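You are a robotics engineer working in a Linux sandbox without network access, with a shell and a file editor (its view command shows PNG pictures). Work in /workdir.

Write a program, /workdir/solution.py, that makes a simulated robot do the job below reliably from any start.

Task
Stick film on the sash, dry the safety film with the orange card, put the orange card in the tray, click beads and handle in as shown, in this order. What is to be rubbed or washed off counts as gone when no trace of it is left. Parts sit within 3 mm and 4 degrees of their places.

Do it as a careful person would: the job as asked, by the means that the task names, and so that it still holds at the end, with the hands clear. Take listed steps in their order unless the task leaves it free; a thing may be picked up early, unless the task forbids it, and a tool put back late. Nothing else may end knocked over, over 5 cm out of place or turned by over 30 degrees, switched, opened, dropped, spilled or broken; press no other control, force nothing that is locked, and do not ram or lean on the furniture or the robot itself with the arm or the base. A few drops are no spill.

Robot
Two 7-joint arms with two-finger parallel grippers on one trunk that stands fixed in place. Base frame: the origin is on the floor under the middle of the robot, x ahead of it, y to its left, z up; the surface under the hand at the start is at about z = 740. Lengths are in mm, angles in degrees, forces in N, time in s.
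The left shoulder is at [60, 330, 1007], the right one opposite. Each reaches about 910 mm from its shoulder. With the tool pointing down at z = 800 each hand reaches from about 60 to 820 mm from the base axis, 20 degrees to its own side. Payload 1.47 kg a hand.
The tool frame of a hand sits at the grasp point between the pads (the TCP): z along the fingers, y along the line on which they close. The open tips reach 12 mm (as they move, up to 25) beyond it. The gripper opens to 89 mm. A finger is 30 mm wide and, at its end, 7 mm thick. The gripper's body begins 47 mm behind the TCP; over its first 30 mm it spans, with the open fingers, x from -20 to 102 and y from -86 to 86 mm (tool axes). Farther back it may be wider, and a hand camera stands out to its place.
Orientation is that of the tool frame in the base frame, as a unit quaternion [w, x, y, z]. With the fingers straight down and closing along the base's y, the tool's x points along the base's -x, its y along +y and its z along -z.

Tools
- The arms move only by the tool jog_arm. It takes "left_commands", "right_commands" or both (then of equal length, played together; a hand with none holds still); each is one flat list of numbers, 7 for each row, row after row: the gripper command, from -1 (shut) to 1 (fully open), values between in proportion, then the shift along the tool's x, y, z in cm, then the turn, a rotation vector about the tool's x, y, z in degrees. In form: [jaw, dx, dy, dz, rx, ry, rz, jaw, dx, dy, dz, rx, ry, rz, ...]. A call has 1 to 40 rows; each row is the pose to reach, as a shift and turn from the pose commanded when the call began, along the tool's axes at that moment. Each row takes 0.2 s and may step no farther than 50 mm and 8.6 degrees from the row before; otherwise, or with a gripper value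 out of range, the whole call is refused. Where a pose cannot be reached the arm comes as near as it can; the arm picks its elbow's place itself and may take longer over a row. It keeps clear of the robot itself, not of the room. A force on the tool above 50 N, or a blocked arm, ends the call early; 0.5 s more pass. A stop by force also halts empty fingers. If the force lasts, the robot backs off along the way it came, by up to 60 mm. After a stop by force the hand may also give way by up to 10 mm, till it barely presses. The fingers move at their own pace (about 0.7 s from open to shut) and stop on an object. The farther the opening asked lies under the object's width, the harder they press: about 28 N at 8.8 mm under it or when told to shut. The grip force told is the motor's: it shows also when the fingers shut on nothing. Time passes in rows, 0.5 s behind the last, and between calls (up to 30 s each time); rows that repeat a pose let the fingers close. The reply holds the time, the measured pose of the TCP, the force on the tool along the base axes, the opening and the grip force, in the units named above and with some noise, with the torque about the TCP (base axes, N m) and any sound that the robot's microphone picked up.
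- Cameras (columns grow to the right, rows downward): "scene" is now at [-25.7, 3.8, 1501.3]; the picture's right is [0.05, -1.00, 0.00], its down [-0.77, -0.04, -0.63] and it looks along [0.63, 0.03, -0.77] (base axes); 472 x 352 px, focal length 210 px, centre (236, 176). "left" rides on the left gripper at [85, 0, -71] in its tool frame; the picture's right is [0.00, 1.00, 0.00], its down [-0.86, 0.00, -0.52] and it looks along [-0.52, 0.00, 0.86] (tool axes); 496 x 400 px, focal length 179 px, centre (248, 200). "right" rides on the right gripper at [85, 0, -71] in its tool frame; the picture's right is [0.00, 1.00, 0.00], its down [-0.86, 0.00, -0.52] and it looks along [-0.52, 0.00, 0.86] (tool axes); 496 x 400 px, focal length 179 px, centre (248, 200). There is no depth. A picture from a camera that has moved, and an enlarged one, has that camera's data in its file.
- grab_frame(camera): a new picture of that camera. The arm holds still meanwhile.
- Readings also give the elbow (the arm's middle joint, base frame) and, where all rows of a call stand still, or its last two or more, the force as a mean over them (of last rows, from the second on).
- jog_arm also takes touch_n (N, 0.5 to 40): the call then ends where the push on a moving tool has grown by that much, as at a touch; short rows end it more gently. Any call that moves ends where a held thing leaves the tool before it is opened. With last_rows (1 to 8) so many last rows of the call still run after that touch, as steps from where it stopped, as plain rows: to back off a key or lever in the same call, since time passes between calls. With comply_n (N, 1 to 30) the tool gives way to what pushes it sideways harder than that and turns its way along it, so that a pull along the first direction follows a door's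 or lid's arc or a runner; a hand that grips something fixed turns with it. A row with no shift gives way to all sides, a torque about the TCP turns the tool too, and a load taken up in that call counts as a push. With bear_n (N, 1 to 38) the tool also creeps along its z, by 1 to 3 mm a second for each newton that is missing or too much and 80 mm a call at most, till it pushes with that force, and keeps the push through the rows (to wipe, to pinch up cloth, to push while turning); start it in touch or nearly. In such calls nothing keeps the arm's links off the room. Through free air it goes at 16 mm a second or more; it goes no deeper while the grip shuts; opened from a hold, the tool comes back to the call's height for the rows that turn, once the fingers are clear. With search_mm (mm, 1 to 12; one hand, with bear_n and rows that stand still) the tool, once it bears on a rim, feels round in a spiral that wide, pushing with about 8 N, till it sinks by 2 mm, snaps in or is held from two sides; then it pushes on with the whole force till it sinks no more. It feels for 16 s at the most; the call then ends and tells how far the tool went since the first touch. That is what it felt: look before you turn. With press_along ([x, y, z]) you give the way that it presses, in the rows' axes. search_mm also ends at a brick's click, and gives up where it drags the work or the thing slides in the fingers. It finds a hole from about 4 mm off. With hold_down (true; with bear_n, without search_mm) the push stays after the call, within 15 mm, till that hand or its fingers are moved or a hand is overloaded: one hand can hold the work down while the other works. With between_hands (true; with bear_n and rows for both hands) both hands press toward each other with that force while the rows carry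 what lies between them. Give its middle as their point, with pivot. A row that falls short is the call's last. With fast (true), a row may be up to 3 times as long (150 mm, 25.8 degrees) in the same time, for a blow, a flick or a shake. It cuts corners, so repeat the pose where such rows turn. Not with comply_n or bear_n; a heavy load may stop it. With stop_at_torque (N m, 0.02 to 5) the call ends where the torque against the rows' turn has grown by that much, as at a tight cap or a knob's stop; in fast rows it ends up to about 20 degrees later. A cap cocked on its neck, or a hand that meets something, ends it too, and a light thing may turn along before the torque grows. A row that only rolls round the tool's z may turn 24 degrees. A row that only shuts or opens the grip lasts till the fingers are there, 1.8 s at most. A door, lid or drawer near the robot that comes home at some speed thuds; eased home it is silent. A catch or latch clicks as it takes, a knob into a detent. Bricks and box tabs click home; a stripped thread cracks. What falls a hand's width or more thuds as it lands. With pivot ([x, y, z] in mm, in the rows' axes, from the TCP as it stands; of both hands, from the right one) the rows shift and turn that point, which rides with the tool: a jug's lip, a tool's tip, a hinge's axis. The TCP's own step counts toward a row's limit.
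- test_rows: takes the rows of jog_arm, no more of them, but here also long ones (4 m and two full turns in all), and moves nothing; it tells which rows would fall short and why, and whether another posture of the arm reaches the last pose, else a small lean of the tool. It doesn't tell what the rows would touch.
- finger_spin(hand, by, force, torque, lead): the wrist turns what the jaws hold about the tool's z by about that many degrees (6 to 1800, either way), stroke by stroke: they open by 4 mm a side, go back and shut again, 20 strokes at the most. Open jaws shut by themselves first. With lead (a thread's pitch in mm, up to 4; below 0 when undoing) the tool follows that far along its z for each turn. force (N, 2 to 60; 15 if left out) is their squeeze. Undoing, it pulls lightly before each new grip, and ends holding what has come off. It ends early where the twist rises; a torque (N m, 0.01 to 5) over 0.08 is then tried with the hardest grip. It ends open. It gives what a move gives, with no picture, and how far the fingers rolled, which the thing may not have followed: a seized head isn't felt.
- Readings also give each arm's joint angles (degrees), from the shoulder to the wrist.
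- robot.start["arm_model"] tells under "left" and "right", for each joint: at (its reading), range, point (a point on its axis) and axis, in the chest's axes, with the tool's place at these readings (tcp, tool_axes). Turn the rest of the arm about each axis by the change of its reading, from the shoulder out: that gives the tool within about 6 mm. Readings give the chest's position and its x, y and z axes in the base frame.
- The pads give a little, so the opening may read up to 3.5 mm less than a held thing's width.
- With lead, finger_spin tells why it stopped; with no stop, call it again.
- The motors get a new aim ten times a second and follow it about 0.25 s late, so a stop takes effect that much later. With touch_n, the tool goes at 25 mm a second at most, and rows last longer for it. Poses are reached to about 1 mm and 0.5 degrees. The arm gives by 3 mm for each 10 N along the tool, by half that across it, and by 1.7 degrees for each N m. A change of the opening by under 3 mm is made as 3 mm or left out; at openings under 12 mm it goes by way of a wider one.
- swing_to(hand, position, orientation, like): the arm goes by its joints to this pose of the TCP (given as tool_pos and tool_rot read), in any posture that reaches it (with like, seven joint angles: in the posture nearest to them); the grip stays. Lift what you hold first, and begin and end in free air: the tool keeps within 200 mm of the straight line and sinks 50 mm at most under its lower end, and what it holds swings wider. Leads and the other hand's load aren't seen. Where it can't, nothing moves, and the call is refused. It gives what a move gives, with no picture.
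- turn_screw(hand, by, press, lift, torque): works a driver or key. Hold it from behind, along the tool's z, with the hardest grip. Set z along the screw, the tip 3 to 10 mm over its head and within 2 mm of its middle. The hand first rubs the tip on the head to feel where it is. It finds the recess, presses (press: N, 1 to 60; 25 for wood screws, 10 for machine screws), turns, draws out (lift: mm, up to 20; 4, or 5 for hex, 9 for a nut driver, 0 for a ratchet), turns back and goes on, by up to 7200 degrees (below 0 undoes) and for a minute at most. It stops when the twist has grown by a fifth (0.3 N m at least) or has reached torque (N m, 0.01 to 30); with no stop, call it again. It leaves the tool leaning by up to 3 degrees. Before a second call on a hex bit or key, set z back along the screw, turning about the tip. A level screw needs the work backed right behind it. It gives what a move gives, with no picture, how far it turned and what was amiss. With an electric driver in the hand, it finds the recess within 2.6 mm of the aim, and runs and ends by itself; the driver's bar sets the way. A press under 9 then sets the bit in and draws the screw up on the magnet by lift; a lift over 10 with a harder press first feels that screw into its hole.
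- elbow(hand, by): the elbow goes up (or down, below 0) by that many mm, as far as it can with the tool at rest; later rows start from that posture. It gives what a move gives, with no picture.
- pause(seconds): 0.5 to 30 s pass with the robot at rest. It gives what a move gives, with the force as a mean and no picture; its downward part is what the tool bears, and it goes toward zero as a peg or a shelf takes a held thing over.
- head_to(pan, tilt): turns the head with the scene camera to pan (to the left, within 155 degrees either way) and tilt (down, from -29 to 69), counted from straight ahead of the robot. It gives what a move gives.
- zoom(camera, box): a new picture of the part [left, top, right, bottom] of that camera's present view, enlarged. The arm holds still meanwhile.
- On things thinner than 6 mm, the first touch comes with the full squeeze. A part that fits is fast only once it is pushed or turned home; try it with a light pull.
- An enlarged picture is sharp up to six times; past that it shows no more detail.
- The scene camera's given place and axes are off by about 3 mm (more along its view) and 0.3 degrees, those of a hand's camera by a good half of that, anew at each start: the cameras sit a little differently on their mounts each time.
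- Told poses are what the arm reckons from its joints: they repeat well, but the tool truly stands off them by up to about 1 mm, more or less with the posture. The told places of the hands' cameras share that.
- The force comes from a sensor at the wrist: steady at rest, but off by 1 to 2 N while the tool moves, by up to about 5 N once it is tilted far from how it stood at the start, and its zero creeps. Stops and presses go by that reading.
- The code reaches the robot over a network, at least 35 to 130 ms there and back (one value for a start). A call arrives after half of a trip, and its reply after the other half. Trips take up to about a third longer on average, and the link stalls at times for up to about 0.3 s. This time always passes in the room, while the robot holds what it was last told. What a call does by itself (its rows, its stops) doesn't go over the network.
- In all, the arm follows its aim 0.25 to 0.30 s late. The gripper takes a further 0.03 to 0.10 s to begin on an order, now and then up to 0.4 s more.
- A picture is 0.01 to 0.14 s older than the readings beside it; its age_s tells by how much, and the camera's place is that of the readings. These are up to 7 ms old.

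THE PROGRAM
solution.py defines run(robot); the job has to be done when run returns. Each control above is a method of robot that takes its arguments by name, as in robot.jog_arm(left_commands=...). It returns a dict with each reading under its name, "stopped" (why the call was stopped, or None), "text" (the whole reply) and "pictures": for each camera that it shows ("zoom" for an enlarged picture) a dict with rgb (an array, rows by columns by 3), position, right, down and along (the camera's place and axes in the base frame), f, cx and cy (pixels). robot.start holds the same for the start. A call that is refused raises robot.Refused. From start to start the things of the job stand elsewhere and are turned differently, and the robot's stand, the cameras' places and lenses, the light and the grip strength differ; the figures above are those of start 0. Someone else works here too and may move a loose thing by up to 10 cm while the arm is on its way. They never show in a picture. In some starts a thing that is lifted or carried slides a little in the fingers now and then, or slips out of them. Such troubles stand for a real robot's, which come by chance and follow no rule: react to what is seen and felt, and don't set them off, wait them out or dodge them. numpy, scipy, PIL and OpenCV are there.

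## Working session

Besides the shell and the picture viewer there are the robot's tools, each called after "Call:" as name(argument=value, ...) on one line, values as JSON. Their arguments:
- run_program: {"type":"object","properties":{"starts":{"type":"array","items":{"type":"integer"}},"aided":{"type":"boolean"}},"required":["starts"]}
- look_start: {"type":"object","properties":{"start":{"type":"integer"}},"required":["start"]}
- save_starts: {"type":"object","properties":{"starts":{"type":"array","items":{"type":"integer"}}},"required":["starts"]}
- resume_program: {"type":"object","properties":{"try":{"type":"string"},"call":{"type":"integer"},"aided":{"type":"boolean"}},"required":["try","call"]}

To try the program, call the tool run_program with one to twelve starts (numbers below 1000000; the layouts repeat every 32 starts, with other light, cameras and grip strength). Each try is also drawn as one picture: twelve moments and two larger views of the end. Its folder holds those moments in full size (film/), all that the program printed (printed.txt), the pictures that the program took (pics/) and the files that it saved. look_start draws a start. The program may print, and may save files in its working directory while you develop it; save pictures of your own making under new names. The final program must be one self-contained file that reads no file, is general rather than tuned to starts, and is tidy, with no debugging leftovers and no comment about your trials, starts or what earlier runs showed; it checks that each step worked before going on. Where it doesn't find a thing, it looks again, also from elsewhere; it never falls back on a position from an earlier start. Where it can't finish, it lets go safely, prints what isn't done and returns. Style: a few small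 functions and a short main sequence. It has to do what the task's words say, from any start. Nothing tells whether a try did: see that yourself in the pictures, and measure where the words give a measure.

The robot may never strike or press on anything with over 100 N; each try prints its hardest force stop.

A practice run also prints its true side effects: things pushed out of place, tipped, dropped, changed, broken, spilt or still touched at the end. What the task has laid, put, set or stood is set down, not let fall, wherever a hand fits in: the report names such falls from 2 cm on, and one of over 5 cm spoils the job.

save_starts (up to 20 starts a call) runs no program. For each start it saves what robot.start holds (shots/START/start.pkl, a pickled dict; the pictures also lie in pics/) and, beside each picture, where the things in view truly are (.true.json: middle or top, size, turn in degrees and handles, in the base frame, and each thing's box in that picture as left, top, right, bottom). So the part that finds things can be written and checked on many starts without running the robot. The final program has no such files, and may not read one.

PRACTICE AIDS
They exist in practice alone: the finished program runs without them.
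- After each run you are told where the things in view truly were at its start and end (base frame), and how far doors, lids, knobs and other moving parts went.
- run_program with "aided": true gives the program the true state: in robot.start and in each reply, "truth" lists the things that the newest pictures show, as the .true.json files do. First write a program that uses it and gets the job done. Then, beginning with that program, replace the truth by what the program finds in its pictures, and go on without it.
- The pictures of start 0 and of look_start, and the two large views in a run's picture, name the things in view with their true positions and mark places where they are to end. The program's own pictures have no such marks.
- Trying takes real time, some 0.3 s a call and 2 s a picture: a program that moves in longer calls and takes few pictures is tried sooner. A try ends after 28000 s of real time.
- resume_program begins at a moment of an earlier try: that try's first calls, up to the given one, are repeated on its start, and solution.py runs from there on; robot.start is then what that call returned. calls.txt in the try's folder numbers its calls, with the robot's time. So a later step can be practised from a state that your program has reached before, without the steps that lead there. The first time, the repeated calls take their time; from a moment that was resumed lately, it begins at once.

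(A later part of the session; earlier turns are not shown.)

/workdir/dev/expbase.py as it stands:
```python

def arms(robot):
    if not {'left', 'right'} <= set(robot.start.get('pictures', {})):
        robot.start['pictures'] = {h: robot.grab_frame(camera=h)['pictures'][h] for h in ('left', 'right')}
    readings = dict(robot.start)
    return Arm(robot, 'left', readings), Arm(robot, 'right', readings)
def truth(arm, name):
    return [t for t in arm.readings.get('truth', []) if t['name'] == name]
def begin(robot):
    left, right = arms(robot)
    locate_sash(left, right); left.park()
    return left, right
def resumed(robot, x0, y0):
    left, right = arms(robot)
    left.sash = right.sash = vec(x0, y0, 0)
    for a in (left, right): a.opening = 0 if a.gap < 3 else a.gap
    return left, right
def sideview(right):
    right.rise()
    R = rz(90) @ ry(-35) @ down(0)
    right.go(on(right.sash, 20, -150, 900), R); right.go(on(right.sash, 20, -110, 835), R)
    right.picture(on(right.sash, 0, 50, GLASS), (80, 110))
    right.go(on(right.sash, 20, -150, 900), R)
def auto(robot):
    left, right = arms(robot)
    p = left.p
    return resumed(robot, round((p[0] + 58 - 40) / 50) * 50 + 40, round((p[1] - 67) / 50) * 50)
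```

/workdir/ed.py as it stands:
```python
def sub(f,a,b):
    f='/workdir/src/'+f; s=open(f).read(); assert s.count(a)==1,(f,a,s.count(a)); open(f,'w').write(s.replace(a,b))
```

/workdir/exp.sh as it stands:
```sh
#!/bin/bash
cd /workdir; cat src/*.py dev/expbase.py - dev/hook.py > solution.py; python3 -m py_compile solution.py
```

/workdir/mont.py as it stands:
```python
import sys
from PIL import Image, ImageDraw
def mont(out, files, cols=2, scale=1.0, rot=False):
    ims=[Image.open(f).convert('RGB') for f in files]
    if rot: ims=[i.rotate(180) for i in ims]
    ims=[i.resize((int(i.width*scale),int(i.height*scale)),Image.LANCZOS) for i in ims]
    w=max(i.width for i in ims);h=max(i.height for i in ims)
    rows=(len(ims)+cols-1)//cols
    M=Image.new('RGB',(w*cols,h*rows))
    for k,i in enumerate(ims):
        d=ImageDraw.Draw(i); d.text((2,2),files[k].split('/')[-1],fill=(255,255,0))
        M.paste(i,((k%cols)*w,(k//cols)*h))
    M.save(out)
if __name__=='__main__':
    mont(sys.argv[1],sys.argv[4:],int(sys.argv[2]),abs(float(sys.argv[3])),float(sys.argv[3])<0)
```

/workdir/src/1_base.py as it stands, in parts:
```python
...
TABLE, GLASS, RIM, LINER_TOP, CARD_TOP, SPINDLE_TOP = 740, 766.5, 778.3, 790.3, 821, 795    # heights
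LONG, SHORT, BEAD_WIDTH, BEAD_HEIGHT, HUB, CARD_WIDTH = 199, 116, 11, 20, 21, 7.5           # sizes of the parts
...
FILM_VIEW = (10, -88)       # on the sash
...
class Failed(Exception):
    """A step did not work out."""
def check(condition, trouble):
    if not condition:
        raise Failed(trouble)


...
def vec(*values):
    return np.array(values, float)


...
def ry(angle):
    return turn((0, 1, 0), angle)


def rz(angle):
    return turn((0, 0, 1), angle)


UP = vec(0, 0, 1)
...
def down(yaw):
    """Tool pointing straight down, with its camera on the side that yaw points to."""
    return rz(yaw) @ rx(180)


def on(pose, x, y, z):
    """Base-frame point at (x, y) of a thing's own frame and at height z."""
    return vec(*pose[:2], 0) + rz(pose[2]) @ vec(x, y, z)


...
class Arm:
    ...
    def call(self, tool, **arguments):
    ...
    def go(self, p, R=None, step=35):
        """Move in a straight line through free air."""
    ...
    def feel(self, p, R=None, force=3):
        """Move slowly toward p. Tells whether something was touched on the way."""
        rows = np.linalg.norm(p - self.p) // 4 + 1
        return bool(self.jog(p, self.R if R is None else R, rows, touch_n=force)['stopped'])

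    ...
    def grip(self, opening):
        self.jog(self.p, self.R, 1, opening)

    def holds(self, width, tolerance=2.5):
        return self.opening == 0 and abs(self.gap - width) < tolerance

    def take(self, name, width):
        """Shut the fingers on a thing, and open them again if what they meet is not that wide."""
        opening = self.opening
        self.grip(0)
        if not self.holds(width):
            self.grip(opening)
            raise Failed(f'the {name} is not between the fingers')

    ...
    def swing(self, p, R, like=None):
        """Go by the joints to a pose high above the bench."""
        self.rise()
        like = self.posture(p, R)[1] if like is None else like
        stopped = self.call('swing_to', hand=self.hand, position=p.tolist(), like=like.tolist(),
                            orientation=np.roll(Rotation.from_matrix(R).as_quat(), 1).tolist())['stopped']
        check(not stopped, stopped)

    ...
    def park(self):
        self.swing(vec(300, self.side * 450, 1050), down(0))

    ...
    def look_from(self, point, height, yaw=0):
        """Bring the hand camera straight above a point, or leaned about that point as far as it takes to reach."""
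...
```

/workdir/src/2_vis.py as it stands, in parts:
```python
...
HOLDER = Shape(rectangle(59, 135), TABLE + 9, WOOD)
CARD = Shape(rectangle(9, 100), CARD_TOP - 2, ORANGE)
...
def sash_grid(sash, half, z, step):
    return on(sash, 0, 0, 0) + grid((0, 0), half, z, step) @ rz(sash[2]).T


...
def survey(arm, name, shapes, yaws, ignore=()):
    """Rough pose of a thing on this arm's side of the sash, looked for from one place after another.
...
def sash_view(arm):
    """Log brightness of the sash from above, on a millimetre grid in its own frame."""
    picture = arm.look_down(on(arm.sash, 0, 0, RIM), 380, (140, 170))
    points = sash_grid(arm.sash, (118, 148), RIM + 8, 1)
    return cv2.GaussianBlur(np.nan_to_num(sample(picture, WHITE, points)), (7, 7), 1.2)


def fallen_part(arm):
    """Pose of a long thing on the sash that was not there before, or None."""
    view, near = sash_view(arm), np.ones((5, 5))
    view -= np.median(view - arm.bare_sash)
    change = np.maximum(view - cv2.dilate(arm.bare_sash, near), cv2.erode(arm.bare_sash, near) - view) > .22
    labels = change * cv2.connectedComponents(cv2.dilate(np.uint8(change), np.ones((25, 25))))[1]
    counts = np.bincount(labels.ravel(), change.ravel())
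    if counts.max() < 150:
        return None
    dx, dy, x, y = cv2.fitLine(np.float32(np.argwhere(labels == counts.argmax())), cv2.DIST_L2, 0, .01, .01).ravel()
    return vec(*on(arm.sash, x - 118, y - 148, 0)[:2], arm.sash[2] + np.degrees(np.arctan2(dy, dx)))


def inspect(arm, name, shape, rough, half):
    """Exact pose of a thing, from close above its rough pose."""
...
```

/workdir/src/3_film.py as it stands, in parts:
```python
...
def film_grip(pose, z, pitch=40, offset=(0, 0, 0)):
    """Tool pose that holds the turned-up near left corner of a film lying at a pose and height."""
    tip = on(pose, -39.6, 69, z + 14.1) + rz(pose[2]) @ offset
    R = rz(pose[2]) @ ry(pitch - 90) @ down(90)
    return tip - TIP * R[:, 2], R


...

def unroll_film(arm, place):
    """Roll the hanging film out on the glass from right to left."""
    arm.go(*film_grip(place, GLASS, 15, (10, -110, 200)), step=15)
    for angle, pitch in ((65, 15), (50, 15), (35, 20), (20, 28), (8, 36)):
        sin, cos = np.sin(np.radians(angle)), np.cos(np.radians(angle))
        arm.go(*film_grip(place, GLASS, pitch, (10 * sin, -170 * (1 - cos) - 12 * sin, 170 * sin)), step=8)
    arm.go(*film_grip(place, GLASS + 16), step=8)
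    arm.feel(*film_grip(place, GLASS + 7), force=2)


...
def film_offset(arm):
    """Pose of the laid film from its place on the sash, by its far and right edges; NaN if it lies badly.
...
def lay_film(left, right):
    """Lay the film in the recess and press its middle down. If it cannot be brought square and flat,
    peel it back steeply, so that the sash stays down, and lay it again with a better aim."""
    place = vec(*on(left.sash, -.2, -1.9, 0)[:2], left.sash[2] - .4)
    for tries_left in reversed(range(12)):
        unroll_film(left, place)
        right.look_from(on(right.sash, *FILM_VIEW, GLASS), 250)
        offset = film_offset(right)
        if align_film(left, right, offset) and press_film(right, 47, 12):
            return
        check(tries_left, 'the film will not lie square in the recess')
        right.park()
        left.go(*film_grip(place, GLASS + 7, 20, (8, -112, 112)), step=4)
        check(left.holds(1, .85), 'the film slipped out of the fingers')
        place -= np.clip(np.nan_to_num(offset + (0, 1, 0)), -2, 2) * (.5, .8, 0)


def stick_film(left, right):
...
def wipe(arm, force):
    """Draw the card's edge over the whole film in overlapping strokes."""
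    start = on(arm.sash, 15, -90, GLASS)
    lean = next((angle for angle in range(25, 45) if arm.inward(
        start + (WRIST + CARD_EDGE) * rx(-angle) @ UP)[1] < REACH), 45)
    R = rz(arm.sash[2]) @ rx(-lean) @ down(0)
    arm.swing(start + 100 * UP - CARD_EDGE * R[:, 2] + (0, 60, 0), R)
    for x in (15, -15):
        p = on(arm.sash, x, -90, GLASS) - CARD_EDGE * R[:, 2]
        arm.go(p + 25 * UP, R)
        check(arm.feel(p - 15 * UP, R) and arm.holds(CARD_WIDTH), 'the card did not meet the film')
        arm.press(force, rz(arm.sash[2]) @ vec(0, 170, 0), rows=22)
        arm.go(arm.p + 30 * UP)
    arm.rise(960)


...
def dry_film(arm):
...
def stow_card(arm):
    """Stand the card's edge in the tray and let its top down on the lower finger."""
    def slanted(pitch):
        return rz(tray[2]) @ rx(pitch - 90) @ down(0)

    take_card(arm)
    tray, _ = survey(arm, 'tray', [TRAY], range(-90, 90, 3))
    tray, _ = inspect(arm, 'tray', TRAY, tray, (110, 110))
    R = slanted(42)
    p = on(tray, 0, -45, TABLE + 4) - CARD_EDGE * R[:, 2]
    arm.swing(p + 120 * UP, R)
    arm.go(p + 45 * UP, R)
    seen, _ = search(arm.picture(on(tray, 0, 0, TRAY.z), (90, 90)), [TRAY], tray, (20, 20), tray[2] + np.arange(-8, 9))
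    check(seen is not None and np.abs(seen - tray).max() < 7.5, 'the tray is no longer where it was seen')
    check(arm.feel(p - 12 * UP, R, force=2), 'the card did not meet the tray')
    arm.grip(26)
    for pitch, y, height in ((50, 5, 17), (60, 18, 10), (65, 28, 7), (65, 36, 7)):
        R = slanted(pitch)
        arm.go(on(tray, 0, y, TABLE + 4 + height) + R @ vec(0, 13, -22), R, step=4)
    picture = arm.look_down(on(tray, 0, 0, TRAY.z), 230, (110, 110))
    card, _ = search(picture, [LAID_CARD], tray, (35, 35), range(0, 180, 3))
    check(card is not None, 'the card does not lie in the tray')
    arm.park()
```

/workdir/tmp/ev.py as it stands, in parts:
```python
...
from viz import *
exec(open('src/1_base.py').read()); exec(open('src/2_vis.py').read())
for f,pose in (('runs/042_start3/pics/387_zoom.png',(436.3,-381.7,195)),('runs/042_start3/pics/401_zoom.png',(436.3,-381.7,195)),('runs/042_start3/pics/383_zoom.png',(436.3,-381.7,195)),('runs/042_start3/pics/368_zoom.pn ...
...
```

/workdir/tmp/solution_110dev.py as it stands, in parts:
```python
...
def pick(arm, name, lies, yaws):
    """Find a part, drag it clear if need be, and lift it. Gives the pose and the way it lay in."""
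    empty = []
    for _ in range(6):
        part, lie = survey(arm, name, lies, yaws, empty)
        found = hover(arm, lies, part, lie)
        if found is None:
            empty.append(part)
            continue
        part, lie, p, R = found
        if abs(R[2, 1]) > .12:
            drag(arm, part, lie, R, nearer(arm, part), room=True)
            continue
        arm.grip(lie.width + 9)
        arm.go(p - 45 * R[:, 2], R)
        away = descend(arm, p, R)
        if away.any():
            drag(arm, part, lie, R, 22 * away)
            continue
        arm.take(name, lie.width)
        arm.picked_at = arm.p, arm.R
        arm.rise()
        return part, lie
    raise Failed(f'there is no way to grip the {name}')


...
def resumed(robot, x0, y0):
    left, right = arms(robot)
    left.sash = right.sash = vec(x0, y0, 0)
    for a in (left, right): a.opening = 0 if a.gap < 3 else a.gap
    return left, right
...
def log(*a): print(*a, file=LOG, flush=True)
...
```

View /workdir/tmp/m.png

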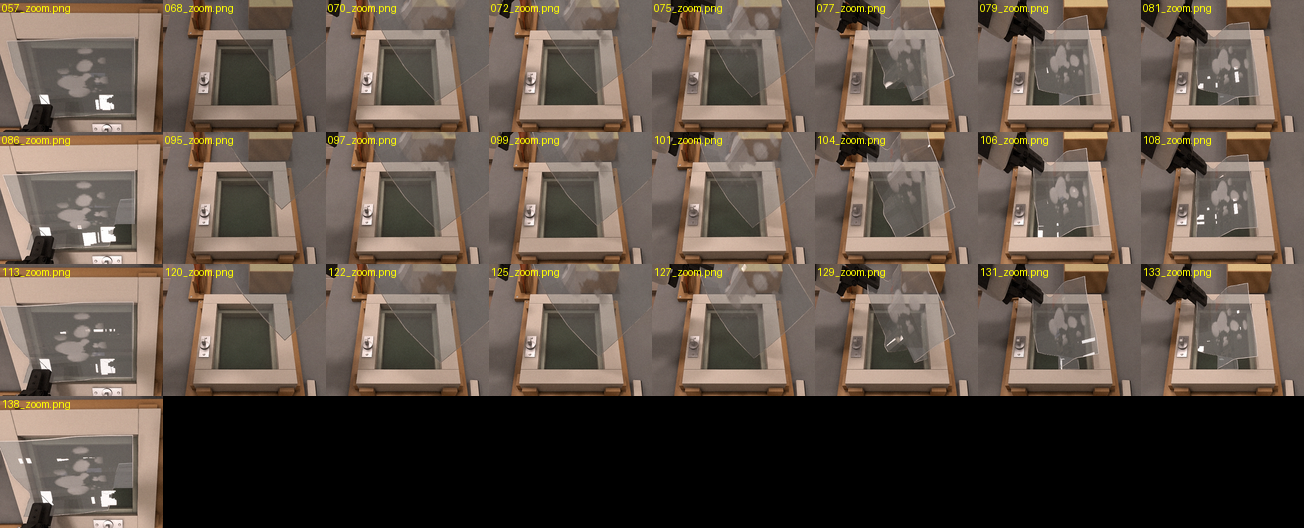

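```bash
cd /workdir && for f in runs/110_start*/log.txt runs/117_start2[89]/log.txt runs/118_start28/log.txt; do echo $f $(grep -c "unroll_film/feel" $f) lays; awk '/unroll_film\/go/{n++; getline t; if (n%7==2 && t ~ /safety/) print "   ", t} /FILM_OFFSET/{if (o!=n) print $0; o=n}' $f | sed -E 's/ +T safety film//; s/ +/ /g' | tr '\n' ' ' | cut -c1-420; echo; done
```

```text
runs/110_start144/log.txt 1 lays
 (650.0, -172.0, 881.0) -94.0 58 (817.0, 944.0) rel [-30. -43. 78.]  FILM_OFFSET [ 0.06 -0.43 -0.02] 

runs/110_start145/log.txt 1 lays
 (655.0, -171.0, 879.0) -88.0 61 (816.0, 942.0) rel [-26. -42. 84.]  FILM_OFFSET [-0.6 -0.22 -0.14] 

runs/110_start146/log.txt 1 lays
 (616.0, -71.0, 877.0) -67.0 61 (809.0, 945.0) rel [-28. -41. 94.]  FILM_OFFSET [-0.04 -0.17 0.23] 

runs/110_start147/log.txt 5 lays
 (566.0, -123.0, 866.0) -130.0 64 (786.0, 947.0) rel [-33. -64. 48.]  FILM_OFFSET [1.16 0.19 1.41]  (610.0, -124.0, 878.0) -74.0 60 (813.0, 943.0) rel [-32. -42. 89.]  FILM_OFFSET [-1.9 -0.57 -1.11]  (612.0, -123.0, 877.0) -73.0 61 (812.0, 942.0) rel [-31. -43. 89.]  FILM_OFFSET [-1.24 -0.89 -1.12]  (609.0, -125.0, 877.0) -81.0 59 (813.0, 941.0) rel [-33. -43. 85.]  FILM_OFFSET [ 0.33 0.05 -0.62]  (609.0, -125.0, 877

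runs/110_start148/log.txt 1 lays
 (614.0, -121.0, 876.0) -70.0 61 (810.0, 942.0) rel [-30. -43. 92.]  FILM_OFFSET [ 2.29 -0.64 0.07] 

runs/110_start150/log.txt 1 lays
 (614.0, -122.0, 868.0) -133.0 64 (788.0, 948.0) rel [-30. -64. 45.]  FILM_OFFSET [-0.02 -0.73 -0.04] 

runs/110_start152/log.txt 1 lays
 (542.0, -121.0, 872.0) -106.0 61 (803.0, 940.0) rel [-30. -52. 72.]  FILM_OFFSET [-0.12 -0.48 -0.35] 

runs/110_start181/log.txt 1 lays
 (623.0, -20.0, 883.0) -57.0 62 (809.0, 958.0) rel [-30. -35. 97.]  FILM_OFFSET [ 0.4 -0.63 -0.19] 

runs/110_start183/log.txt 2 lays
 (641.0, -19.0, 874.0) -105.0 61 (806.0, 941.0) rel [-29. -50. 72.]  FILM_OFFSET [-1.61 -0.4 -0.59]  (659.0, -22.0, 879.0) -77.0 60 (814.0, 943.0) rel [-30. -41. 87.]  FILM_OFFSET [-0.23 -0.48 -0.33] 

runs/110_start217/log.txt 1 lays
 (696.0, -120.0, 875.0) -101.0 61 (809.0, 941.0) rel [-29. -49. 75.]  FILM_OFFSET [-0.22 -0.31 -0.68] 

runs/110_start54/log.txt 1 lays
 (616.0, -123.0, 868.0) -131.0 63 (788.0, 948.0) rel [-33. -63. 47.]  FILM_OFFSET [ 0.14 -0.99 -0.16] 

runs/110_start57/log.txt 1 lays
 (690.0, -120.0, 872.0) -110.0 61 (803.0, 942.0) rel [-28. -53. 71.]  FILM_OFFSET [ 0.68 -1.56 -0.16] 

runs/117_start28/log.txt 1 lays
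 (556.0, -119.0, 877.0) -87.0 61 (814.0, 940.0) rel [-29. -44. 83.]  FILM_OFFSET [-0.15 -0.11 -0.72] 

runs/117_start29/log.txt 1 lays
 (693.0, -220.0, 869.0) -108.0 60 (800.0, 938.0) rel [-30. -53. 74.]  FILM_OFFSET [ 0.96 -0.42 -0.77] 

runs/118_start28/log.txt 3 lays
 (544.0, -47.0, 790.0) -81.0 37 (766.0, 813.0) rel [107. 5. 346.]  FILM_OFFSET [nan nan nan]  FILM_OFFSET [ 0.48 5.23 -0.68]  FILM_OFFSET [nan nan nan] 
```

```bash
cd /workdir && ./exp.sh <<'E'
def run(robot):
    left, right = resumed(robot, 540, -50)
    left.sash = vec(541.3, -48, .29); right.camera_shift = vec(0, 0, -5)
    place = vec(*on(left.sash, -.2, -1.9, 0)[:2], left.sash[2] - .4)
    right.park()
    left.go(*film_grip(place, GLASS + 7, 20, (8, -112, 112)), step=4)
    left.go(*film_grip(place, GLASS, 15, (10, -110, 200)), step=15)
    for pitch in (25, 35, 45, 60):
        left.go(*film_grip(place, GLASS, pitch, (10, -110, 230)), step=15)
        left.call('pause', seconds=1)
        left.go(*film_grip(place, GLASS, 15, (10, -110, 200)), step=15)
        left.call('pause', seconds=1)
    unroll_film(left, place)
    right.look_from(on(right.sash, *FILM_VIEW, GLASS), 250)
    offset = film_offset(right)
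E
```

```text
(no output)
```

Call:
resume_program(try="114_start28", call=44, aided=true)

```text
start 28: the program ran to its end; ended at 132 s after 32 calls; force stops 0; side effects: sash film is still touched; picture: runs/119_start28/film.png
truly, at the start (base frame, mm): safety film middle [594.0, 260.0, 790.0], turned -90.0 degrees; orange card middle [413.0, 185.0, 785.0], turned -90.0 degrees; tray top [459.0, 375.0, 744.0], turned -74.0 degrees; long bead middle [735.0, -361.0, 745.0], turned -32.0 degrees; short bead middle [434.0, -321.0, 745.0], turned -174.0 degrees; long bead middle [471.0, -448.0, 745.0], turned -12.0 degrees; short bead middle [684.0, -212.0, 745.0], turned -3.0 degrees; sash handle middle [533.0, -510.0, 749.0], turned 1.0 degrees; small sash middle [540.0, -50.0, 773.0], turned -90.0 degrees; drip tray middle [459.0, 375.0, 751.0], turned -74.0 degrees
truly, at the end (base frame, mm): safety film middle [544.0, -46.0, 788.0], turned -84.0 degrees; orange card middle [413.0, 185.0, 785.0], turned -90.0 degrees; tray top [459.0, 375.0, 744.0], turned -74.0 degrees; long bead middle [735.0, -361.0, 745.0], turned -32.0 degrees; short bead middle [434.0, -321.0, 745.0], turned -174.0 degrees; long bead middle [471.0, -448.0, 745.0], turned -12.0 degrees; short bead middle [684.0, -212.0, 745.0], turned -3.0 degrees; sash handle middle [533.0, -510.0, 749.0], turned 1.0 degrees; small sash middle [540.0, -50.0, 773.0], turned -90.0 degrees; drip tray middle [459.0, 375.0, 751.0], turned -74.0 degrees; sash leaflet middle [877.0, -40.0, 873.0], turned -93.0 degrees
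```

```bash
cd /workdir && grep -E "^[0-9]|safety|OFFSET|refine" runs/119_start28/log.txt | grep -v picture | sed -E 's/ F \[[^]]*\]//; s/ q \[.*//' | cut -c1-130 | head -70
```

```text
1 t81 r park/swing  [ 299.5 -449.7 1049.4] gap 88.7
      T safety film (543.0, -47.0, 787.0) -85.0 28 (766.0, 808.0) rel [ 241. -405.  262.]
2 t90 l go  [487.  -92.  908.5] gap 0.7
      T safety film (581.0, -114.0, 862.0) -38.0 69 (778.0, 946.0) rel [-21. -11. 104.]
3 t91 l go  [488.4 -91.  986.4] gap 0.7
      T safety film (582.0, -125.0, 951.0) -44.0 67 (868.0, 1033.0) rel [-33. -10. 100.]
4 t93 l go  [ 490.1  -91.3 1021.2] gap 0.7
      T safety film (582.0, -118.0, 967.0) -43.0 66 (885.0, 1049.0) rel [-27. -11. 106.]
5 t94 l   [ 489.9  -89.9 1021. ] gap 0.7
      T safety film (582.0, -118.0, 969.0) -43.0 66 (886.0, 1051.0) rel [-28.  -9. 105.]
6 t95 l go  [488.9 -90.4 987.2] gap 0.7
      T safety film (582.0, -124.0, 954.0) -43.0 69 (872.0, 1037.0) rel [-34.  -7.  99.]
7 t97 l   [488.5 -90.8 987.3] gap 0.7
      T safety film (582.0, -124.0, 955.0) -43.0 69 (872.0, 1037.0) rel [-33.  -6.  99.]
8 t98 l go  [ 490.8  -91.3 1024.1] gap 0.7
      T safety film (578.0, -118.0, 955.0) -48.0 64 (876.0, 1034.0) rel [-26.  -7. 111.]
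9 t100 l   [ 491.3  -90.7 1023.7] gap 0.7
      T safety film (579.0, -118.0, 955.0) -48.0 64 (876.0, 1034.0) rel [-27.  -6. 111.]
10 t101 l go  [487.7 -90.7 987. ] gap 0.7
      T safety film (581.0, -125.0, 956.0) -43.0 69 (873.0, 1038.0) rel [-34.  -6.  98.]
11 t102 l   [487.9 -90.8 987.2] gap 0.7
      T safety film (582.0, -123.0, 952.0) -43.0 68 (869.0, 1035.0) rel [-32.  -9. 100.]
12 t104 l go  [ 494.8  -92.  1027.9] gap 0.7
      T safety film (575.0, -116.0, 948.0) -52.0 64 (869.0, 1027.0) rel [-24.   1. 113.]
13 t105 l   [ 495.   -91.6 1027.5] gap 0.7
      T safety film (575.0, -117.0, 948.0) -53.0 63 (869.0, 1027.0) rel [-26.   1. 113.]
14 t107 l go  [487.8 -90.9 987.2] gap 0.7
      T safety film (582.0, -124.0, 958.0) -43.0 69 (876.0, 1040.0) rel [-33.  -4.  99.]
15 t109 l   [488.  -90.7 986.9] gap 0.7
      T safety film (583.0, -122.0, 957.0) -42.0 69 (874.0, 1039.0) rel [-31.  -5. 100.]
16 t110 l go  [ 498.9  -91.2 1030.4] gap 0.4
      T safety film (562.0, -113.0, 946.0) -63.0 64 (864.0, 1029.0) rel [-22.  10. 105.]
17 t112 l   [ 498.6  -90.4 1029.3] gap 0.4
      T safety film (562.0, -115.0, 946.0) -65.0 63 (864.0, 1028.0) rel [-25.  11. 104.]
18 t114 l go  [488.  -91.2 987.6] gap 0.4
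      T safety film (583.0, -125.0, 959.0) -43.0 70 (877.0, 1041.0) rel [-33.  -3.  99.]
19 t116 l   [488.2 -91.2 987.5] gap 0.7
      T safety film (584.0, -123.0, 957.0) -42.0 70 (874.0, 1040.0) rel [-31.  -4. 101.]
20 t116 l unroll_film/go  [488.2 -90.3 986.4] gap 0.7
      T safety film (584.0, -122.0, 956.0) -42.0 70 (873.0, 1039.0) rel [-31.  -4. 101.]
21 t118 l unroll_film/go  [487.9 -89.6 940.8] gap 0.7
      T safety film (583.0, -122.0, 910.0) -42.0 70 (828.0, 993.0) rel [-32.  -6. 100.]
22 t120 l unroll_film/go  [485.9 -50.8 917. ] gap 0.7
      T safety film (582.0, -81.0, 885.0) -41.0 70 (802.0, 968.0) rel [-30.  -6. 101.]
23 t122 l unroll_film/go  [484.4 -19.5 886.5] gap 0.7
      T safety film (579.0, -53.0, 849.0) -46.0 67 (768.0, 931.0) rel [-33.  -3. 102.]
24 t124 l unroll_film/go  [483.6   5.8 849.4] gap 0.4
      T safety film (571.0, -56.0, 822.0) -56.0 59 (766.0, 877.0) rel [-61.  17.  90.]
25 t126 l unroll_film/go  [483.9  15.4 818.3] gap 0.4
      T safety film (552.0, -48.0, 795.0) -76.0 42 (766.0, 824.0) rel [-63.  21.  69.]
26 t127 l unroll_film/go  [483.   19.1 812.6] gap 0.4
      T safety film (545.0, -46.0, 789.0) -82.0 36 (766.0, 811.0) rel [-65.  22.  63.]
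27 t128 l unroll_film/feel {'t': 2} [483.   19.3 809.3] gap 0.4
      T safety film (544.0, -46.0, 788.0) -84.0 37 (766.0, 810.0) rel [-65.  23.  60.]
28 t130 r look_from/swing  [ 481.2 -138.8  929.8] gap 88.7
      T safety film (544.0, -46.0, 788.0) -84.0 36 (766.0, 810.0) rel [ 32. -93. 152.]
29 t132 r look_from/go  [ 482.1 -137.9  929.2] gap 88.7
      T safety film (544.0, -46.0, 788.0) -84.0 36 (766.0, 809.0) rel [ 31. -92. 151.]
      refine [537.18 -49.1    0.14] 1.0 1.0
      refine [537.26 -45.16  -0.05] 1.0 0.81
      FILM_OFFSET [nan nan nan]
```

```bash
cd /workdir && ./exp.sh <<'E'
def unroll2(arm, place, least, back):
    arm.go(*film_grip(place, GLASS, max(least, 15), (10, -110, 200)), step=15)
    for angle, pitch in ((65, 15), (50, 15), (35, 20), (20, 28), (8, 36)):
        sin, cos = np.sin(np.radians(angle)), np.cos(np.radians(angle))
        arm.go(*film_grip(place, GLASS, max(least, pitch), ((10 - back) * sin, -170 * (1 - cos) - 12 * sin, 170 * sin)), step=8)
    arm.go(*film_grip(place, GLASS + 16), step=8)
    arm.feel(*film_grip(place, GLASS + 7), force=2)
def run(robot):
    left, right = resumed(robot, 540, -50)
    left.sash = vec(541.3, -48, .29); right.camera_shift = vec(0, 0, -5)
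    place = vec(*on(left.sash, -1.2, -1.9, 0)[:2], left.sash[2] - .4)
    for least, back in ((30, 0), (45, 0), (15, 30), (15, 60), (30, 30), (45, 30), (30, 0), (45, 0), (15, 30), (15, 60)):
        right.park()
        left.go(*film_grip(place, GLASS + 7, 20, (8, -112, 112)), step=4)
        unroll2(left, place, least, back)
        right.look_from(on(right.sash, *FILM_VIEW, GLASS), 250)
        log('VARIANT', least, back)
        offset = film_offset(right)
E
```

```text
(no output)
```

Call:
resume_program(try="114_start28", call=44, aided=true)

```text
start 28: the program ran to its end; ended at 348 s after 132 calls; force stops 0; side effects: sash film is still touched; picture: runs/120_start28/film.png
truly, at the start (base frame, mm): safety film middle [594.0, 260.0, 790.0], turned -90.0 degrees; orange card middle [413.0, 185.0, 785.0], turned -90.0 degrees; tray top [459.0, 375.0, 744.0], turned -74.0 degrees; long bead middle [735.0, -361.0, 745.0], turned -32.0 degrees; short bead middle [434.0, -321.0, 745.0], turned -174.0 degrees; long bead middle [471.0, -448.0, 745.0], turned -12.0 degrees; short bead middle [684.0, -212.0, 745.0], turned -3.0 degrees; sash handle middle [533.0, -510.0, 749.0], turned 1.0 degrees; small sash middle [540.0, -50.0, 773.0], turned -90.0 degrees; drip tray middle [459.0, 375.0, 751.0], turned -74.0 degrees
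truly, at the end (base frame, mm): safety film middle [541.0, -49.0, 785.0], turned -91.0 degrees; orange card middle [413.0, 185.0, 785.0], turned -90.0 degrees; tray top [459.0, 375.0, 744.0], turned -74.0 degrees; long bead middle [735.0, -361.0, 745.0], turned -32.0 degrees; short bead middle [434.0, -321.0, 745.0], turned -174.0 degrees; long bead middle [471.0, -448.0, 745.0], turned -12.0 degrees; short bead middle [684.0, -212.0, 745.0], turned -3.0 degrees; sash handle middle [533.0, -510.0, 749.0], turned 1.0 degrees; small sash middle [540.0, -50.0, 773.0], turned -90.0 degrees; drip tray middle [459.0, 375.0, 751.0], turned -74.0 degrees; sash leaflet middle [877.0, -40.0, 873.0], turned -93.0 degrees
```

```bash
cd /workdir && grep -E "VARIANT|OFFSET|FAIL" runs/120_start28/log.txt | paste - - ; python3 mont.py tmp/m.png 4 .6 $(ls runs/120_start28/pics/*zoom.png)
```

```text
VARIANT 30 0	      FILM_OFFSET [ 1.14  3.2  -0.98]
VARIANT 45 0	      FILM_OFFSET [ 0.7   2.92 -0.53]
VARIANT 15 30	      FILM_OFFSET [ 3.03  3.86 -0.15]
VARIANT 15 60	      FILM_OFFSET [nan nan nan]
VARIANT 30 30	      FILM_OFFSET [4.31 2.24 0.52]
VARIANT 45 30	      FILM_OFFSET [nan nan nan]
VARIANT 30 0	      FILM_OFFSET [2.3  1.42 0.44]
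VARIANT 45 0	      FILM_OFFSET [ 0.4   0.78 -0.06]
VARIANT 15 30	      FILM_OFFSET [ 1.3   1.1  -0.79]
VARIANT 15 60	      FILM_OFFSET [ 1.17  1.21 -0.67]
```

View /workdir/tmp/m.png

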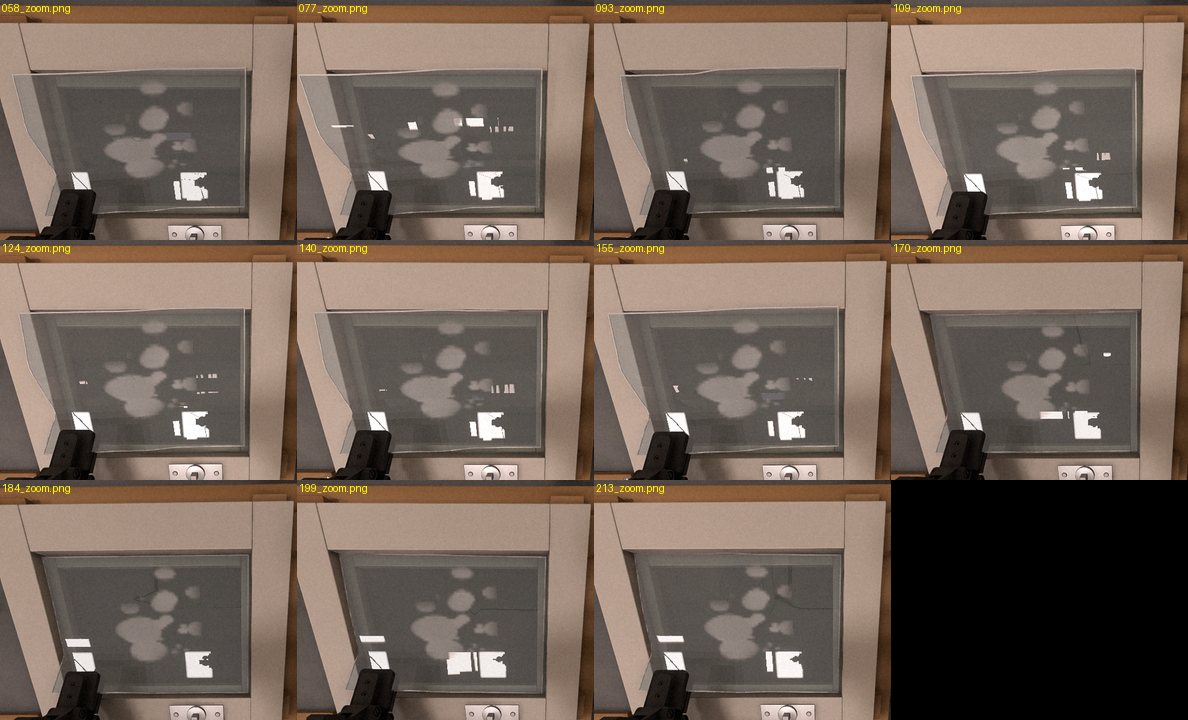

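```bash
cd /workdir && python3 - <<'E'
from ed import sub
sub('3_film.py','''def unroll_film(arm, place):
    """Roll the hanging film out on the glass from right to left."""
    arm.go(*film_grip(place, GLASS, 15, (10, -110, 200)), step=15)
    for angle, pitch in ((65, 15), (50, 15), (35, 20), (20, 28), (8, 36)):
        sin, cos = np.sin(np.radians(angle)), np.cos(np.radians(angle))
        arm.go(*film_grip(place, GLASS, pitch, (10 * sin, -170 * (1 - cos) - 12 * sin, 170 * sin)), step=8)
''','''def unroll_film(arm, place, first_pitch):
    """Roll the hanging film out on the glass from right to left."""
    arm.go(*film_grip(place, GLASS, first_pitch, (10, -110, 200)), step=15)
    for angle, pitch in ((65, 15), (50, 15), (35, 20), (20, 28), (8, 36)):
        sin, cos = np.sin(np.radians(angle)), np.cos(np.radians(angle))
        offset = (10 * sin, -170 * (1 - cos) - 12 * sin, 170 * sin)
        arm.go(*film_grip(place, GLASS, max(pitch, first_pitch), offset), step=8)
''')
sub('3_film.py','''    peel it back steeply, so that the sash stays down, and lay it again with a better aim."""''','''    peel it back steeply, so that the sash stays down, and lay it again with a better aim or another pitch."""''')
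sub('3_film.py','''    for tries_left in reversed(range(12)):
        unroll_film(left, place)
''','''    for k, pitch in enumerate((15, 15, 30, 45) * 5):
        if k:
            right.park()
            left.go(*film_grip(place, GLASS + 7, 20, (8, -112, 112)), step=4)
            check(left.holds(1, .85), 'the film slipped out of the fingers')
        unroll_film(left, place, pitch)
''')
sub('3_film.py','''        check(tries_left, 'the film will not lie square in the recess')
        right.park()
        left.go(*film_grip(place, GLASS + 7, 20, (8, -112, 112)), step=4)
        check(left.holds(1, .85), 'the film slipped out of the fingers')
        place -= np.clip(np.nan_to_num(offset + (0, 1, 0)), -2, 2) * (.5, .8, 0)
''','''        place -= np.clip(np.nan_to_num(offset + (0, 1, 0)), -2, 2) * (.5, .8, 0)
    raise Failed('the film will not lie square in the recess')
''')
sub('3_film.py','''        arm.go(p + 25 * UP, R)
        check(arm.feel(p - 15 * UP, R) and arm.holds(CARD_WIDTH), 'the card did not meet the film')
''','''        arm.go(p - 40 * R[:, 2], R)
        check(arm.feel(p + 15 * R[:, 2], R) and arm.holds(CARD_WIDTH), 'the card did not meet the film')
''')
sub('3_film.py','''    """Stand the card's edge in the tray and let its top down on the lower finger."""''','''    """Stand the card's edge in the tray and let its top down on the lower finger. The card comes in
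    along its own length, so that it lands on the same spot even if it has slid in the fingers."""''')
sub('3_film.py','''    arm.swing(p + 120 * UP, R)
    arm.go(p + 45 * UP, R)
''','''    arm.swing(p - 60 * R[:, 2] + 80 * UP, R)
    arm.go(p - 60 * R[:, 2], R)
''')
sub('3_film.py','''arm.feel(p - 12 * UP, R, force=2)''','''arm.feel(p + 12 * R[:, 2], R, force=2)''')
sub('2_vis.py','''sash_grid(arm.sash, (118, 148), RIM + 8, 1)''','''sash_grid(arm.sash, (100, 128), RIM + 8, 1)''')
sub('2_vis.py','''x - 118, y - 148, 0)''','''x - 100, y - 128, 0)''')
E
./exp.sh <<'E'
def run(robot):
    left, right = resumed(robot, 540, -50)
    left.opening = 0
    stow_card(left)
E
```

```text
(no output)
```

Call:
resume_program(try="114_start28", call=283, aided=true)

```text
start 28: the program ran to its end; ended at 526 s after 13 calls; force stops 0; side effects: sash card is still touched; picture: runs/121_start28/film.png
truly, at the start (base frame, mm): safety film middle [594.0, 260.0, 790.0], turned -90.0 degrees; orange card middle [413.0, 185.0, 785.0], turned -90.0 degrees; tray top [459.0, 375.0, 744.0], turned -74.0 degrees; long bead middle [735.0, -361.0, 745.0], turned -32.0 degrees; short bead middle [434.0, -321.0, 745.0], turned -174.0 degrees; long bead middle [471.0, -448.0, 745.0], turned -12.0 degrees; short bead middle [684.0, -212.0, 745.0], turned -3.0 degrees; sash handle middle [533.0, -510.0, 749.0], turned 1.0 degrees; small sash middle [540.0, -50.0, 773.0], turned -90.0 degrees; drip tray middle [459.0, 375.0, 751.0], turned -74.0 degrees
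truly, at the end (base frame, mm): safety film middle [541.0, -49.0, 767.0], turned -89.0 degrees; orange card middle [456.0, 394.0, 802.0], turned -165.0 degrees; tray top [459.0, 375.0, 744.0], turned -74.0 degrees; long bead middle [735.0, -361.0, 745.0], turned -32.0 degrees; short bead middle [434.0, -321.0, 745.0], turned -174.0 degrees; long bead middle [471.0, -448.0, 745.0], turned -12.0 degrees; short bead middle [684.0, -212.0, 745.0], turned -3.0 degrees; sash handle middle [533.0, -510.0, 749.0], turned 1.0 degrees; drip tray middle [459.0, 375.0, 751.0], turned -74.0 degrees; glazing packer box middle [860.0, 440.0, 766.0], turned -81.0 degrees
GAVE UP the tray is no longer where it was seen
```

```bash
cd /workdir && grep -E "^[0-9]|orange|match|FAIL" runs/121_start28/log.txt | sed -E 's/ q \[.*//' | cut -c1-130 | tail -28
```

```text
1 t518 l stow_card/survey/look_down/look_from/swing  [ 431.7  249.9 1072.9] F [1 1 0] gap 7.9
      T orange card (440.0, 249.0, 1033.0) 180.0 11 (988.0, 1078.0) rel [-0.  1. 41.]
2 t519 l look_down/look_from/go  [ 431.5  249.7 1073. ] F [1 1 0] gap 7.9
3 t519 l stow_card/survey/look_down/picture  [ 431.5  249.7 1073. ] F [1 1 0] gap 7.9
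      match 0.88 [462. 374.  15.] 761
4 t521 l stow_card/inspect/look_down/look_from/swing  [393.7 373.8 903.9] F [1 0 0] gap 7.9
      T orange card (403.0, 373.0, 864.0) 180.0 11 (819.0, 909.0) rel [ 1.  1. 41.]
5 t521 l look_down/look_from/go  [393.8 374.1 903.7] F [1 0 0] gap 7.9
6 t521 l stow_card/inspect/look_down/picture  [393.8 374.1 903.7] F [1 0 0] gap 7.9
      match 0.79 [462. 378.  14.] 761
7 t522 l swing/rise/go  [393.  373.8 933.1] F [1 0 0] gap 7.9
      T orange card (402.0, 373.0, 893.0) 180.0 11 (848.0, 938.0) rel [ 0.  1. 41.]
8 t523 l swing/rise/go  [393.5 373.9 933.5] F [1 0 0] gap 7.9
      T orange card (402.0, 373.0, 893.0) 180.0 11 (848.0, 939.0) rel [-0.  1. 41.]
9 t525 l stow_card/swing  [447.4 425.4 910.6] F [1 1 0] gap 7.9
      T orange card (456.0, 395.0, 883.0) -165.0 48 (856.0, 911.0) rel [-0.  1. 42.]
10 t526 l stow_card/go  [447.4 425.  829.3] F [1 0 0] gap 7.9
      T orange card (456.0, 394.0, 802.0) -165.0 48 (775.0, 829.0) rel [-0.  1. 42.]
11 t526 l stow_card/picture  [447.4 425.  829.3] F [1 0 0] gap 7.9
      match 0.45 [463.2 382.1  16. ] 761
      FAILED the tray is no longer where it was seen
```

```bash
cd /workdir && python3 - <<'E'
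from ed import sub
sub('3_film.py','''    arm.swing(p - 60 * R[:, 2] + 80 * UP, R)
    arm.go(p - 60 * R[:, 2], R)
''','''    arm.swing(p + 120 * UP, R)
    arm.go(p + 45 * UP, R)
''')
sub('3_film.py','''    check(arm.feel(p + 12 * R[:, 2], R, force=2)''','''    arm.go(p - 45 * R[:, 2], R)
    check(arm.feel(p + 12 * R[:, 2], R, force=2)''')
E
./exp.sh <<'E'
def take_card(arm):
    if arm.holds(CARD_WIDTH):
        return
    rough, _ = survey(arm, 'card holder', [HOLDER], range(-30, 31, 2))
    card, _ = inspect(arm, 'card', CARD, rough, (50, 85))
    p, R = on(card, 0, 0, CARD_TOP - 3 + 12), rz(card[2]) @ ry(5) @ down(90)
    arm.grip(30)
    arm.swing(p - 110 * R[:, 2], R)
    arm.go(p - 35 * R[:, 2], R)
    check(not arm.feel(p, R), 'the fingers met something on their way to the card')
    arm.take('card', CARD_WIDTH)
    arm.picked_at = p, R
    arm.go(p - 110 * R[:, 2], R, step=15)
def run(robot):
    left, right = resumed(robot, 540, -50)
    left.sash = vec(541.3, -48, .29)
    right.park()
    dry_film(left)
    stow_card(left)
E
```

```text
(no output)
```

Call:
resume_program(try="114_start28", call=254, aided=true)

```text
start 28: the program ran to its end; ended at 540 s after 56 calls; force stops 0; side effects: none; picture: runs/122_start28/film.png
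truly, at the start (base frame, mm): safety film middle [594.0, 260.0, 790.0], turned -90.0 degrees; orange card middle [413.0, 185.0, 785.0], turned -90.0 degrees; tray top [459.0, 375.0, 744.0], turned -74.0 degrees; long bead middle [735.0, -361.0, 745.0], turned -32.0 degrees; short bead middle [434.0, -321.0, 745.0], turned -174.0 degrees; long bead middle [471.0, -448.0, 745.0], turned -12.0 degrees; short bead middle [684.0, -212.0, 745.0], turned -3.0 degrees; sash handle middle [533.0, -510.0, 749.0], turned 1.0 degrees; small sash middle [540.0, -50.0, 773.0], turned -90.0 degrees; drip tray middle [459.0, 375.0, 751.0], turned -74.0 degrees
truly, at the end (base frame, mm): safety film middle [541.0, -51.0, 767.0], turned -90.0 degrees; orange card middle [467.0, 352.0, 747.0], turned -164.0 degrees; tray top [460.0, 375.0, 744.0], turned -74.0 degrees; long bead middle [735.0, -361.0, 745.0], turned -32.0 degrees; short bead middle [434.0, -321.0, 745.0], turned -174.0 degrees; long bead middle [471.0, -448.0, 745.0], turned -12.0 degrees; short bead middle [684.0, -212.0, 745.0], turned -3.0 degrees; sash handle middle [533.0, -510.0, 749.0], turned 1.0 degrees; drip tray middle [460.0, 375.0, 751.0], turned -74.0 degrees
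```

```bash
cd /workdir && grep -E "^[0-9]|orange|match|FAIL|WET" runs/122_start28/log.txt | sed -E 's/ q \[.*//; s/orange card//' | awk '/^[0-9]/{printf "\n%s", $0; next} {printf " |%s", $0}' | sed -E 's/ +/ /g' | cut -c1-170 | tail -48
```

```text
7 t472 l dry_film/take_card/inspect/look_down/picture [343.5 185.9 962.2] F [1 1 0] gap 12.1 | match 0.85 [417.8 185.8 2. ] 819
8 t473 l dry_film/take_card/grip [343.4 185.7 962.1] F [1 0 0] gap 30.1
9 t476 l dry_film/take_card/swing [425.9 186.6 939.8] F [1 0 0] gap 30.1
10 t477 l dry_film/take_card/go [419.7 186.7 864.4] F [1 1 0] gap 30.1
11 t480 l dry_film/take_card/feel {'t': 3} [417.1 186.4 830.2] F [1 0 0] gap 30.1
12 t480 l dry_film/take_card/take/grip [416.9 186.5 830. ] F [1 1 0] gap 7.9 | T (413.0, 185.0, 785.0) -90.0 6 (749.0, 821.0) rel [-1. 0. 45.]
13 t483 l dry_film/take_card/go [426.2 186.8 939.6] F [1 0 0] gap 7.9 | T (422.0, 185.0, 895.0) -90.0 6 (858.0, 931.0) rel [-2. -0. 45.]
14 t485 l dry_film/wipe/swing [556.3 -49.1 929.1] F [1 0 0] gap 7.9 | T (555.0, -69.0, 888.0) -180.0 24 (854.0, 923.0) rel [-1. 1. 46.]
15 t486 l dry_film/wipe/go [557.4 -92. 866.2] F [1 0 0] gap 7.9 | T (557.0, -112.0, 826.0) 180.0 25 (791.0, 860.0) rel [-1. 1. 45.]
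16 t489 l dry_film/wipe/feel {'t': 3} [ 556. -103. 840.9] F [1 1 1] gap 7.9 | T (555.0, -123.0, 800.0) -180.0 25 (766.0, 835.0) rel [-1. 1. 46.]
17 t494 l dry_film/wipe/press {'b': 6} [556.4 65.5 838.7] F [ 1 -2 6] gap 7.9 | T (556.0, 43.0, 799.0) -180.0 28 (765.0, 833.0) rel [-1. 3. 46.]
18 t495 l dry_film/wipe/go [556.2 67.1 865.2] F [1 0 0] gap 7.9 | T (555.0, 45.0, 825.0) -180.0 27 (791.0, 859.0) rel [-1. 3. 46.]
19 t495 l dry_film/wipe/go [555.8 64.7 868.4] F [1 1 0] gap 7.9 | T (555.0, 43.0, 828.0) -180.0 28 (795.0, 862.0) rel [-1. 2. 46.]
20 t498 l dry_film/wipe/go [527.7 -90.6 865.7] F [1 0 0] gap 7.9 | T (526.0, -112.0, 826.0) -180.0 27 (792.0, 860.0) rel [-2. 3. 45.]
21 t500 l dry_film/wipe/feel {'t': 3} [ 526.4 -104.8 839.5] F [0 1 1] gap 7.9 | T (525.0, -126.0, 799.0) 180.0 27 (765.0, 833.0) rel [-2. 2. 46.]
22 t505 l dry_film/wipe/press {'b': 6} [527. 63.8 838.9] F [ 1 -1 6] gap 7.9 | T (526.0, 42.0, 799.0) 180.0 28 (765.0, 833.0) rel [-1. 2. 45.]
23 t507 l dry_film/wipe/go [525.7 63.3 866.4] F [1 0 0] gap 7.9 | T (525.0, 42.0, 826.0) 180.0 27 (792.0, 860.0) rel [-1. 2. 46.]
24 t508 l wipe/rise/go [525.9 63.9 894.7] F [1 0 0] gap 7.9 | T (525.0, 42.0, 855.0) 180.0 27 (821.0, 889.0) rel [-1. 3. 45.]
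25 t509 l wipe/rise/go [525.8 63.8 960.1] F [1 1 0] gap 7.9 | T (525.0, 43.0, 920.0) 180.0 27 (886.0, 954.0) rel [-1. 2. 45.]
26 t512 l wet_area/look_down/look_from/swing [472.7 -47.2 939.7] F [1 1 0] gap 7.9 | T (481.0, -49.0, 896.0) 180.0 12 (850.0, 941.0) rel [-1. 2. 44.]
27 t512 l look_down/look_from/go [473.6 -48.2 939.4] F [1 1 0] gap 7.9 | T (482.0, -50.0, 895.0) 180.0 12 (850.0, 941.0) rel [-1. 2. 45.]
28 t512 l dry_film/wet_area/look_down/picture [473.6 -48.2 939.4] F [1 1 0] gap 7.9 | WET_AREA 0.0
29 t515 l stow_card/survey/look_down/look_from/swing [ 431.5 251.1 1072.2] F [1 0 0] gap 7.9 | T (440.0, 250.0, 1028.0) 180.0 12 (982.0, 1073.0) rel [-1. 1. 45.]
30 t516 l look_down/look_from/go [ 431.3 251.9 1073.1] F [1 1 0] gap 7.9 | T (440.0, 251.0, 1029.0) -180.0 12 (983.0, 1074.0) rel [-1. 1. 45.]
31 t516 l stow_card/survey/look_down/picture [ 431.3 251.9 1073.1] F [1 1 0] gap 7.9 | match 0.87 [461.8 375.8 15. ] 761
32 t517 l stow_card/inspect/look_down/look_from/swing [393.1 375.3 903.2] F [1 0 0] gap 7.9 | T (402.0, 374.0, 859.0) 180.0 12 (814.0, 904.0) rel [-0. 1. 45.]
33 t519 l look_down/look_from/go [393.2 376.2 904.4] F [1 1 0] gap 7.9 | T (402.0, 375.0, 860.0) 180.0 12 (815.0, 905.0) rel [-1. 1. 45.]
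34 t519 l stow_card/inspect/look_down/picture [393.2 376.2 904.4] F [1 1 0] gap 7.9 | match 0.81 [461.8 373.8 15. ] 761
35 t520 l swing/rise/go [393.2 376. 935. ] F [1 0 0] gap 7.9 | T (402.0, 375.0, 891.0) 180.0 12 (845.0, 936.0) rel [-0. 1. 45.]
36 t520 l swing/rise/go [393.5 376.2 935. ] F [1 0 0] gap 7.9
37 t522 l stow_card/swing [460. 382.8 910. ] F [0 0 0] gap 7.9 | T (469.0, 349.0, 880.0) -164.0 49 (853.0, 907.0) rel [-1. 1. 46.]
38 t524 l stow_card/go [459.6 382.5 835.4] F [1 0 0] gap 7.9 | T (468.0, 349.0, 805.0) -165.0 49 (779.0, 832.0) rel [-1. 0. 46.]
39 t524 l stow_card/picture [459.6 382.5 835.4] F [1 0 0] gap 7.9 | T (468.0, 348.0, 805.0) -165.0 49 (778.0, 832.0) rel [-2. 1. 47.] | match 0.82 [459.4 378.4 14. ] 761
40 t525 l stow_card/go [449.8 414.5 820.4] F [1 0 0] gap 7.9 | T (459.0, 381.0, 790.0) -165.0 49 (764.0, 817.0) rel [-0. 1. 46.]
41 t527 l stow_card/feel {'t': 2} [458. 389.3 797.8] F [1 1 1] gap 7.9 | T (467.0, 355.0, 768.0) -165.0 49 (741.0, 795.0) rel [-1. 2. 46.]
42 t528 l stow_card/grip [457.8 389.4 797.5] F [1 1 0] gap 25.9 | T (466.0, 358.0, 764.0) -165.0 57 (741.0, 787.0) rel [-1. -3. 47.]
43 t530 l stow_card/go [458.9 385.5 786.3] F [1 1 0] gap 25.9 | T (468.0, 351.0, 756.0) -164.0 71 (741.0, 772.0) rel [-1. 8. 46.]
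44 t531 l stow_card/go [456.2 393.4 779.1] F [1 0 0] gap 25.9 | T (467.0, 352.0, 747.0) -164.0 87 (741.0, 753.0) rel [-1. 21. 49.]
45 t532 l stow_card/go [454.2 401.2 776.5] F [1 0 0] gap 25.9
46 t533 l stow_card/go [452.2 409. 776.5] F [1 0 0] gap 25.9
47 t534 l swing/rise/go [451.6 408.7 806.2] F [1 1 0] gap 25.9
48 t535 l swing/rise/go [452.2 408.8 910.7] F [1 0 0] gap 25.9
49 t536 l stow_card/look_down/look_from/swing [392.4 376.7 903.5] F [1 1 0] gap 25.9
50 t537 l look_down/look_from/go [393.6 376.3 904.6] F [1 1 0] gap 25.9
51 t537 l stow_card/look_down/picture [393.6 376.3 904.6] F [1 1 0] gap 25.9 | match 0.96 [468.4 355.4 15. ] 748
52 t538 l swing/rise/go [393.3 376.4 934.2] F [1 0 0] gap 25.9
53 t539 l swing/rise/go [393.5 376.4 934.2] F [1 0 0] gap 25.9
54 t540 l stow_card/park/swing [ 299.6 450.4 1050.2] F [1 1 0] gap 25.9
```

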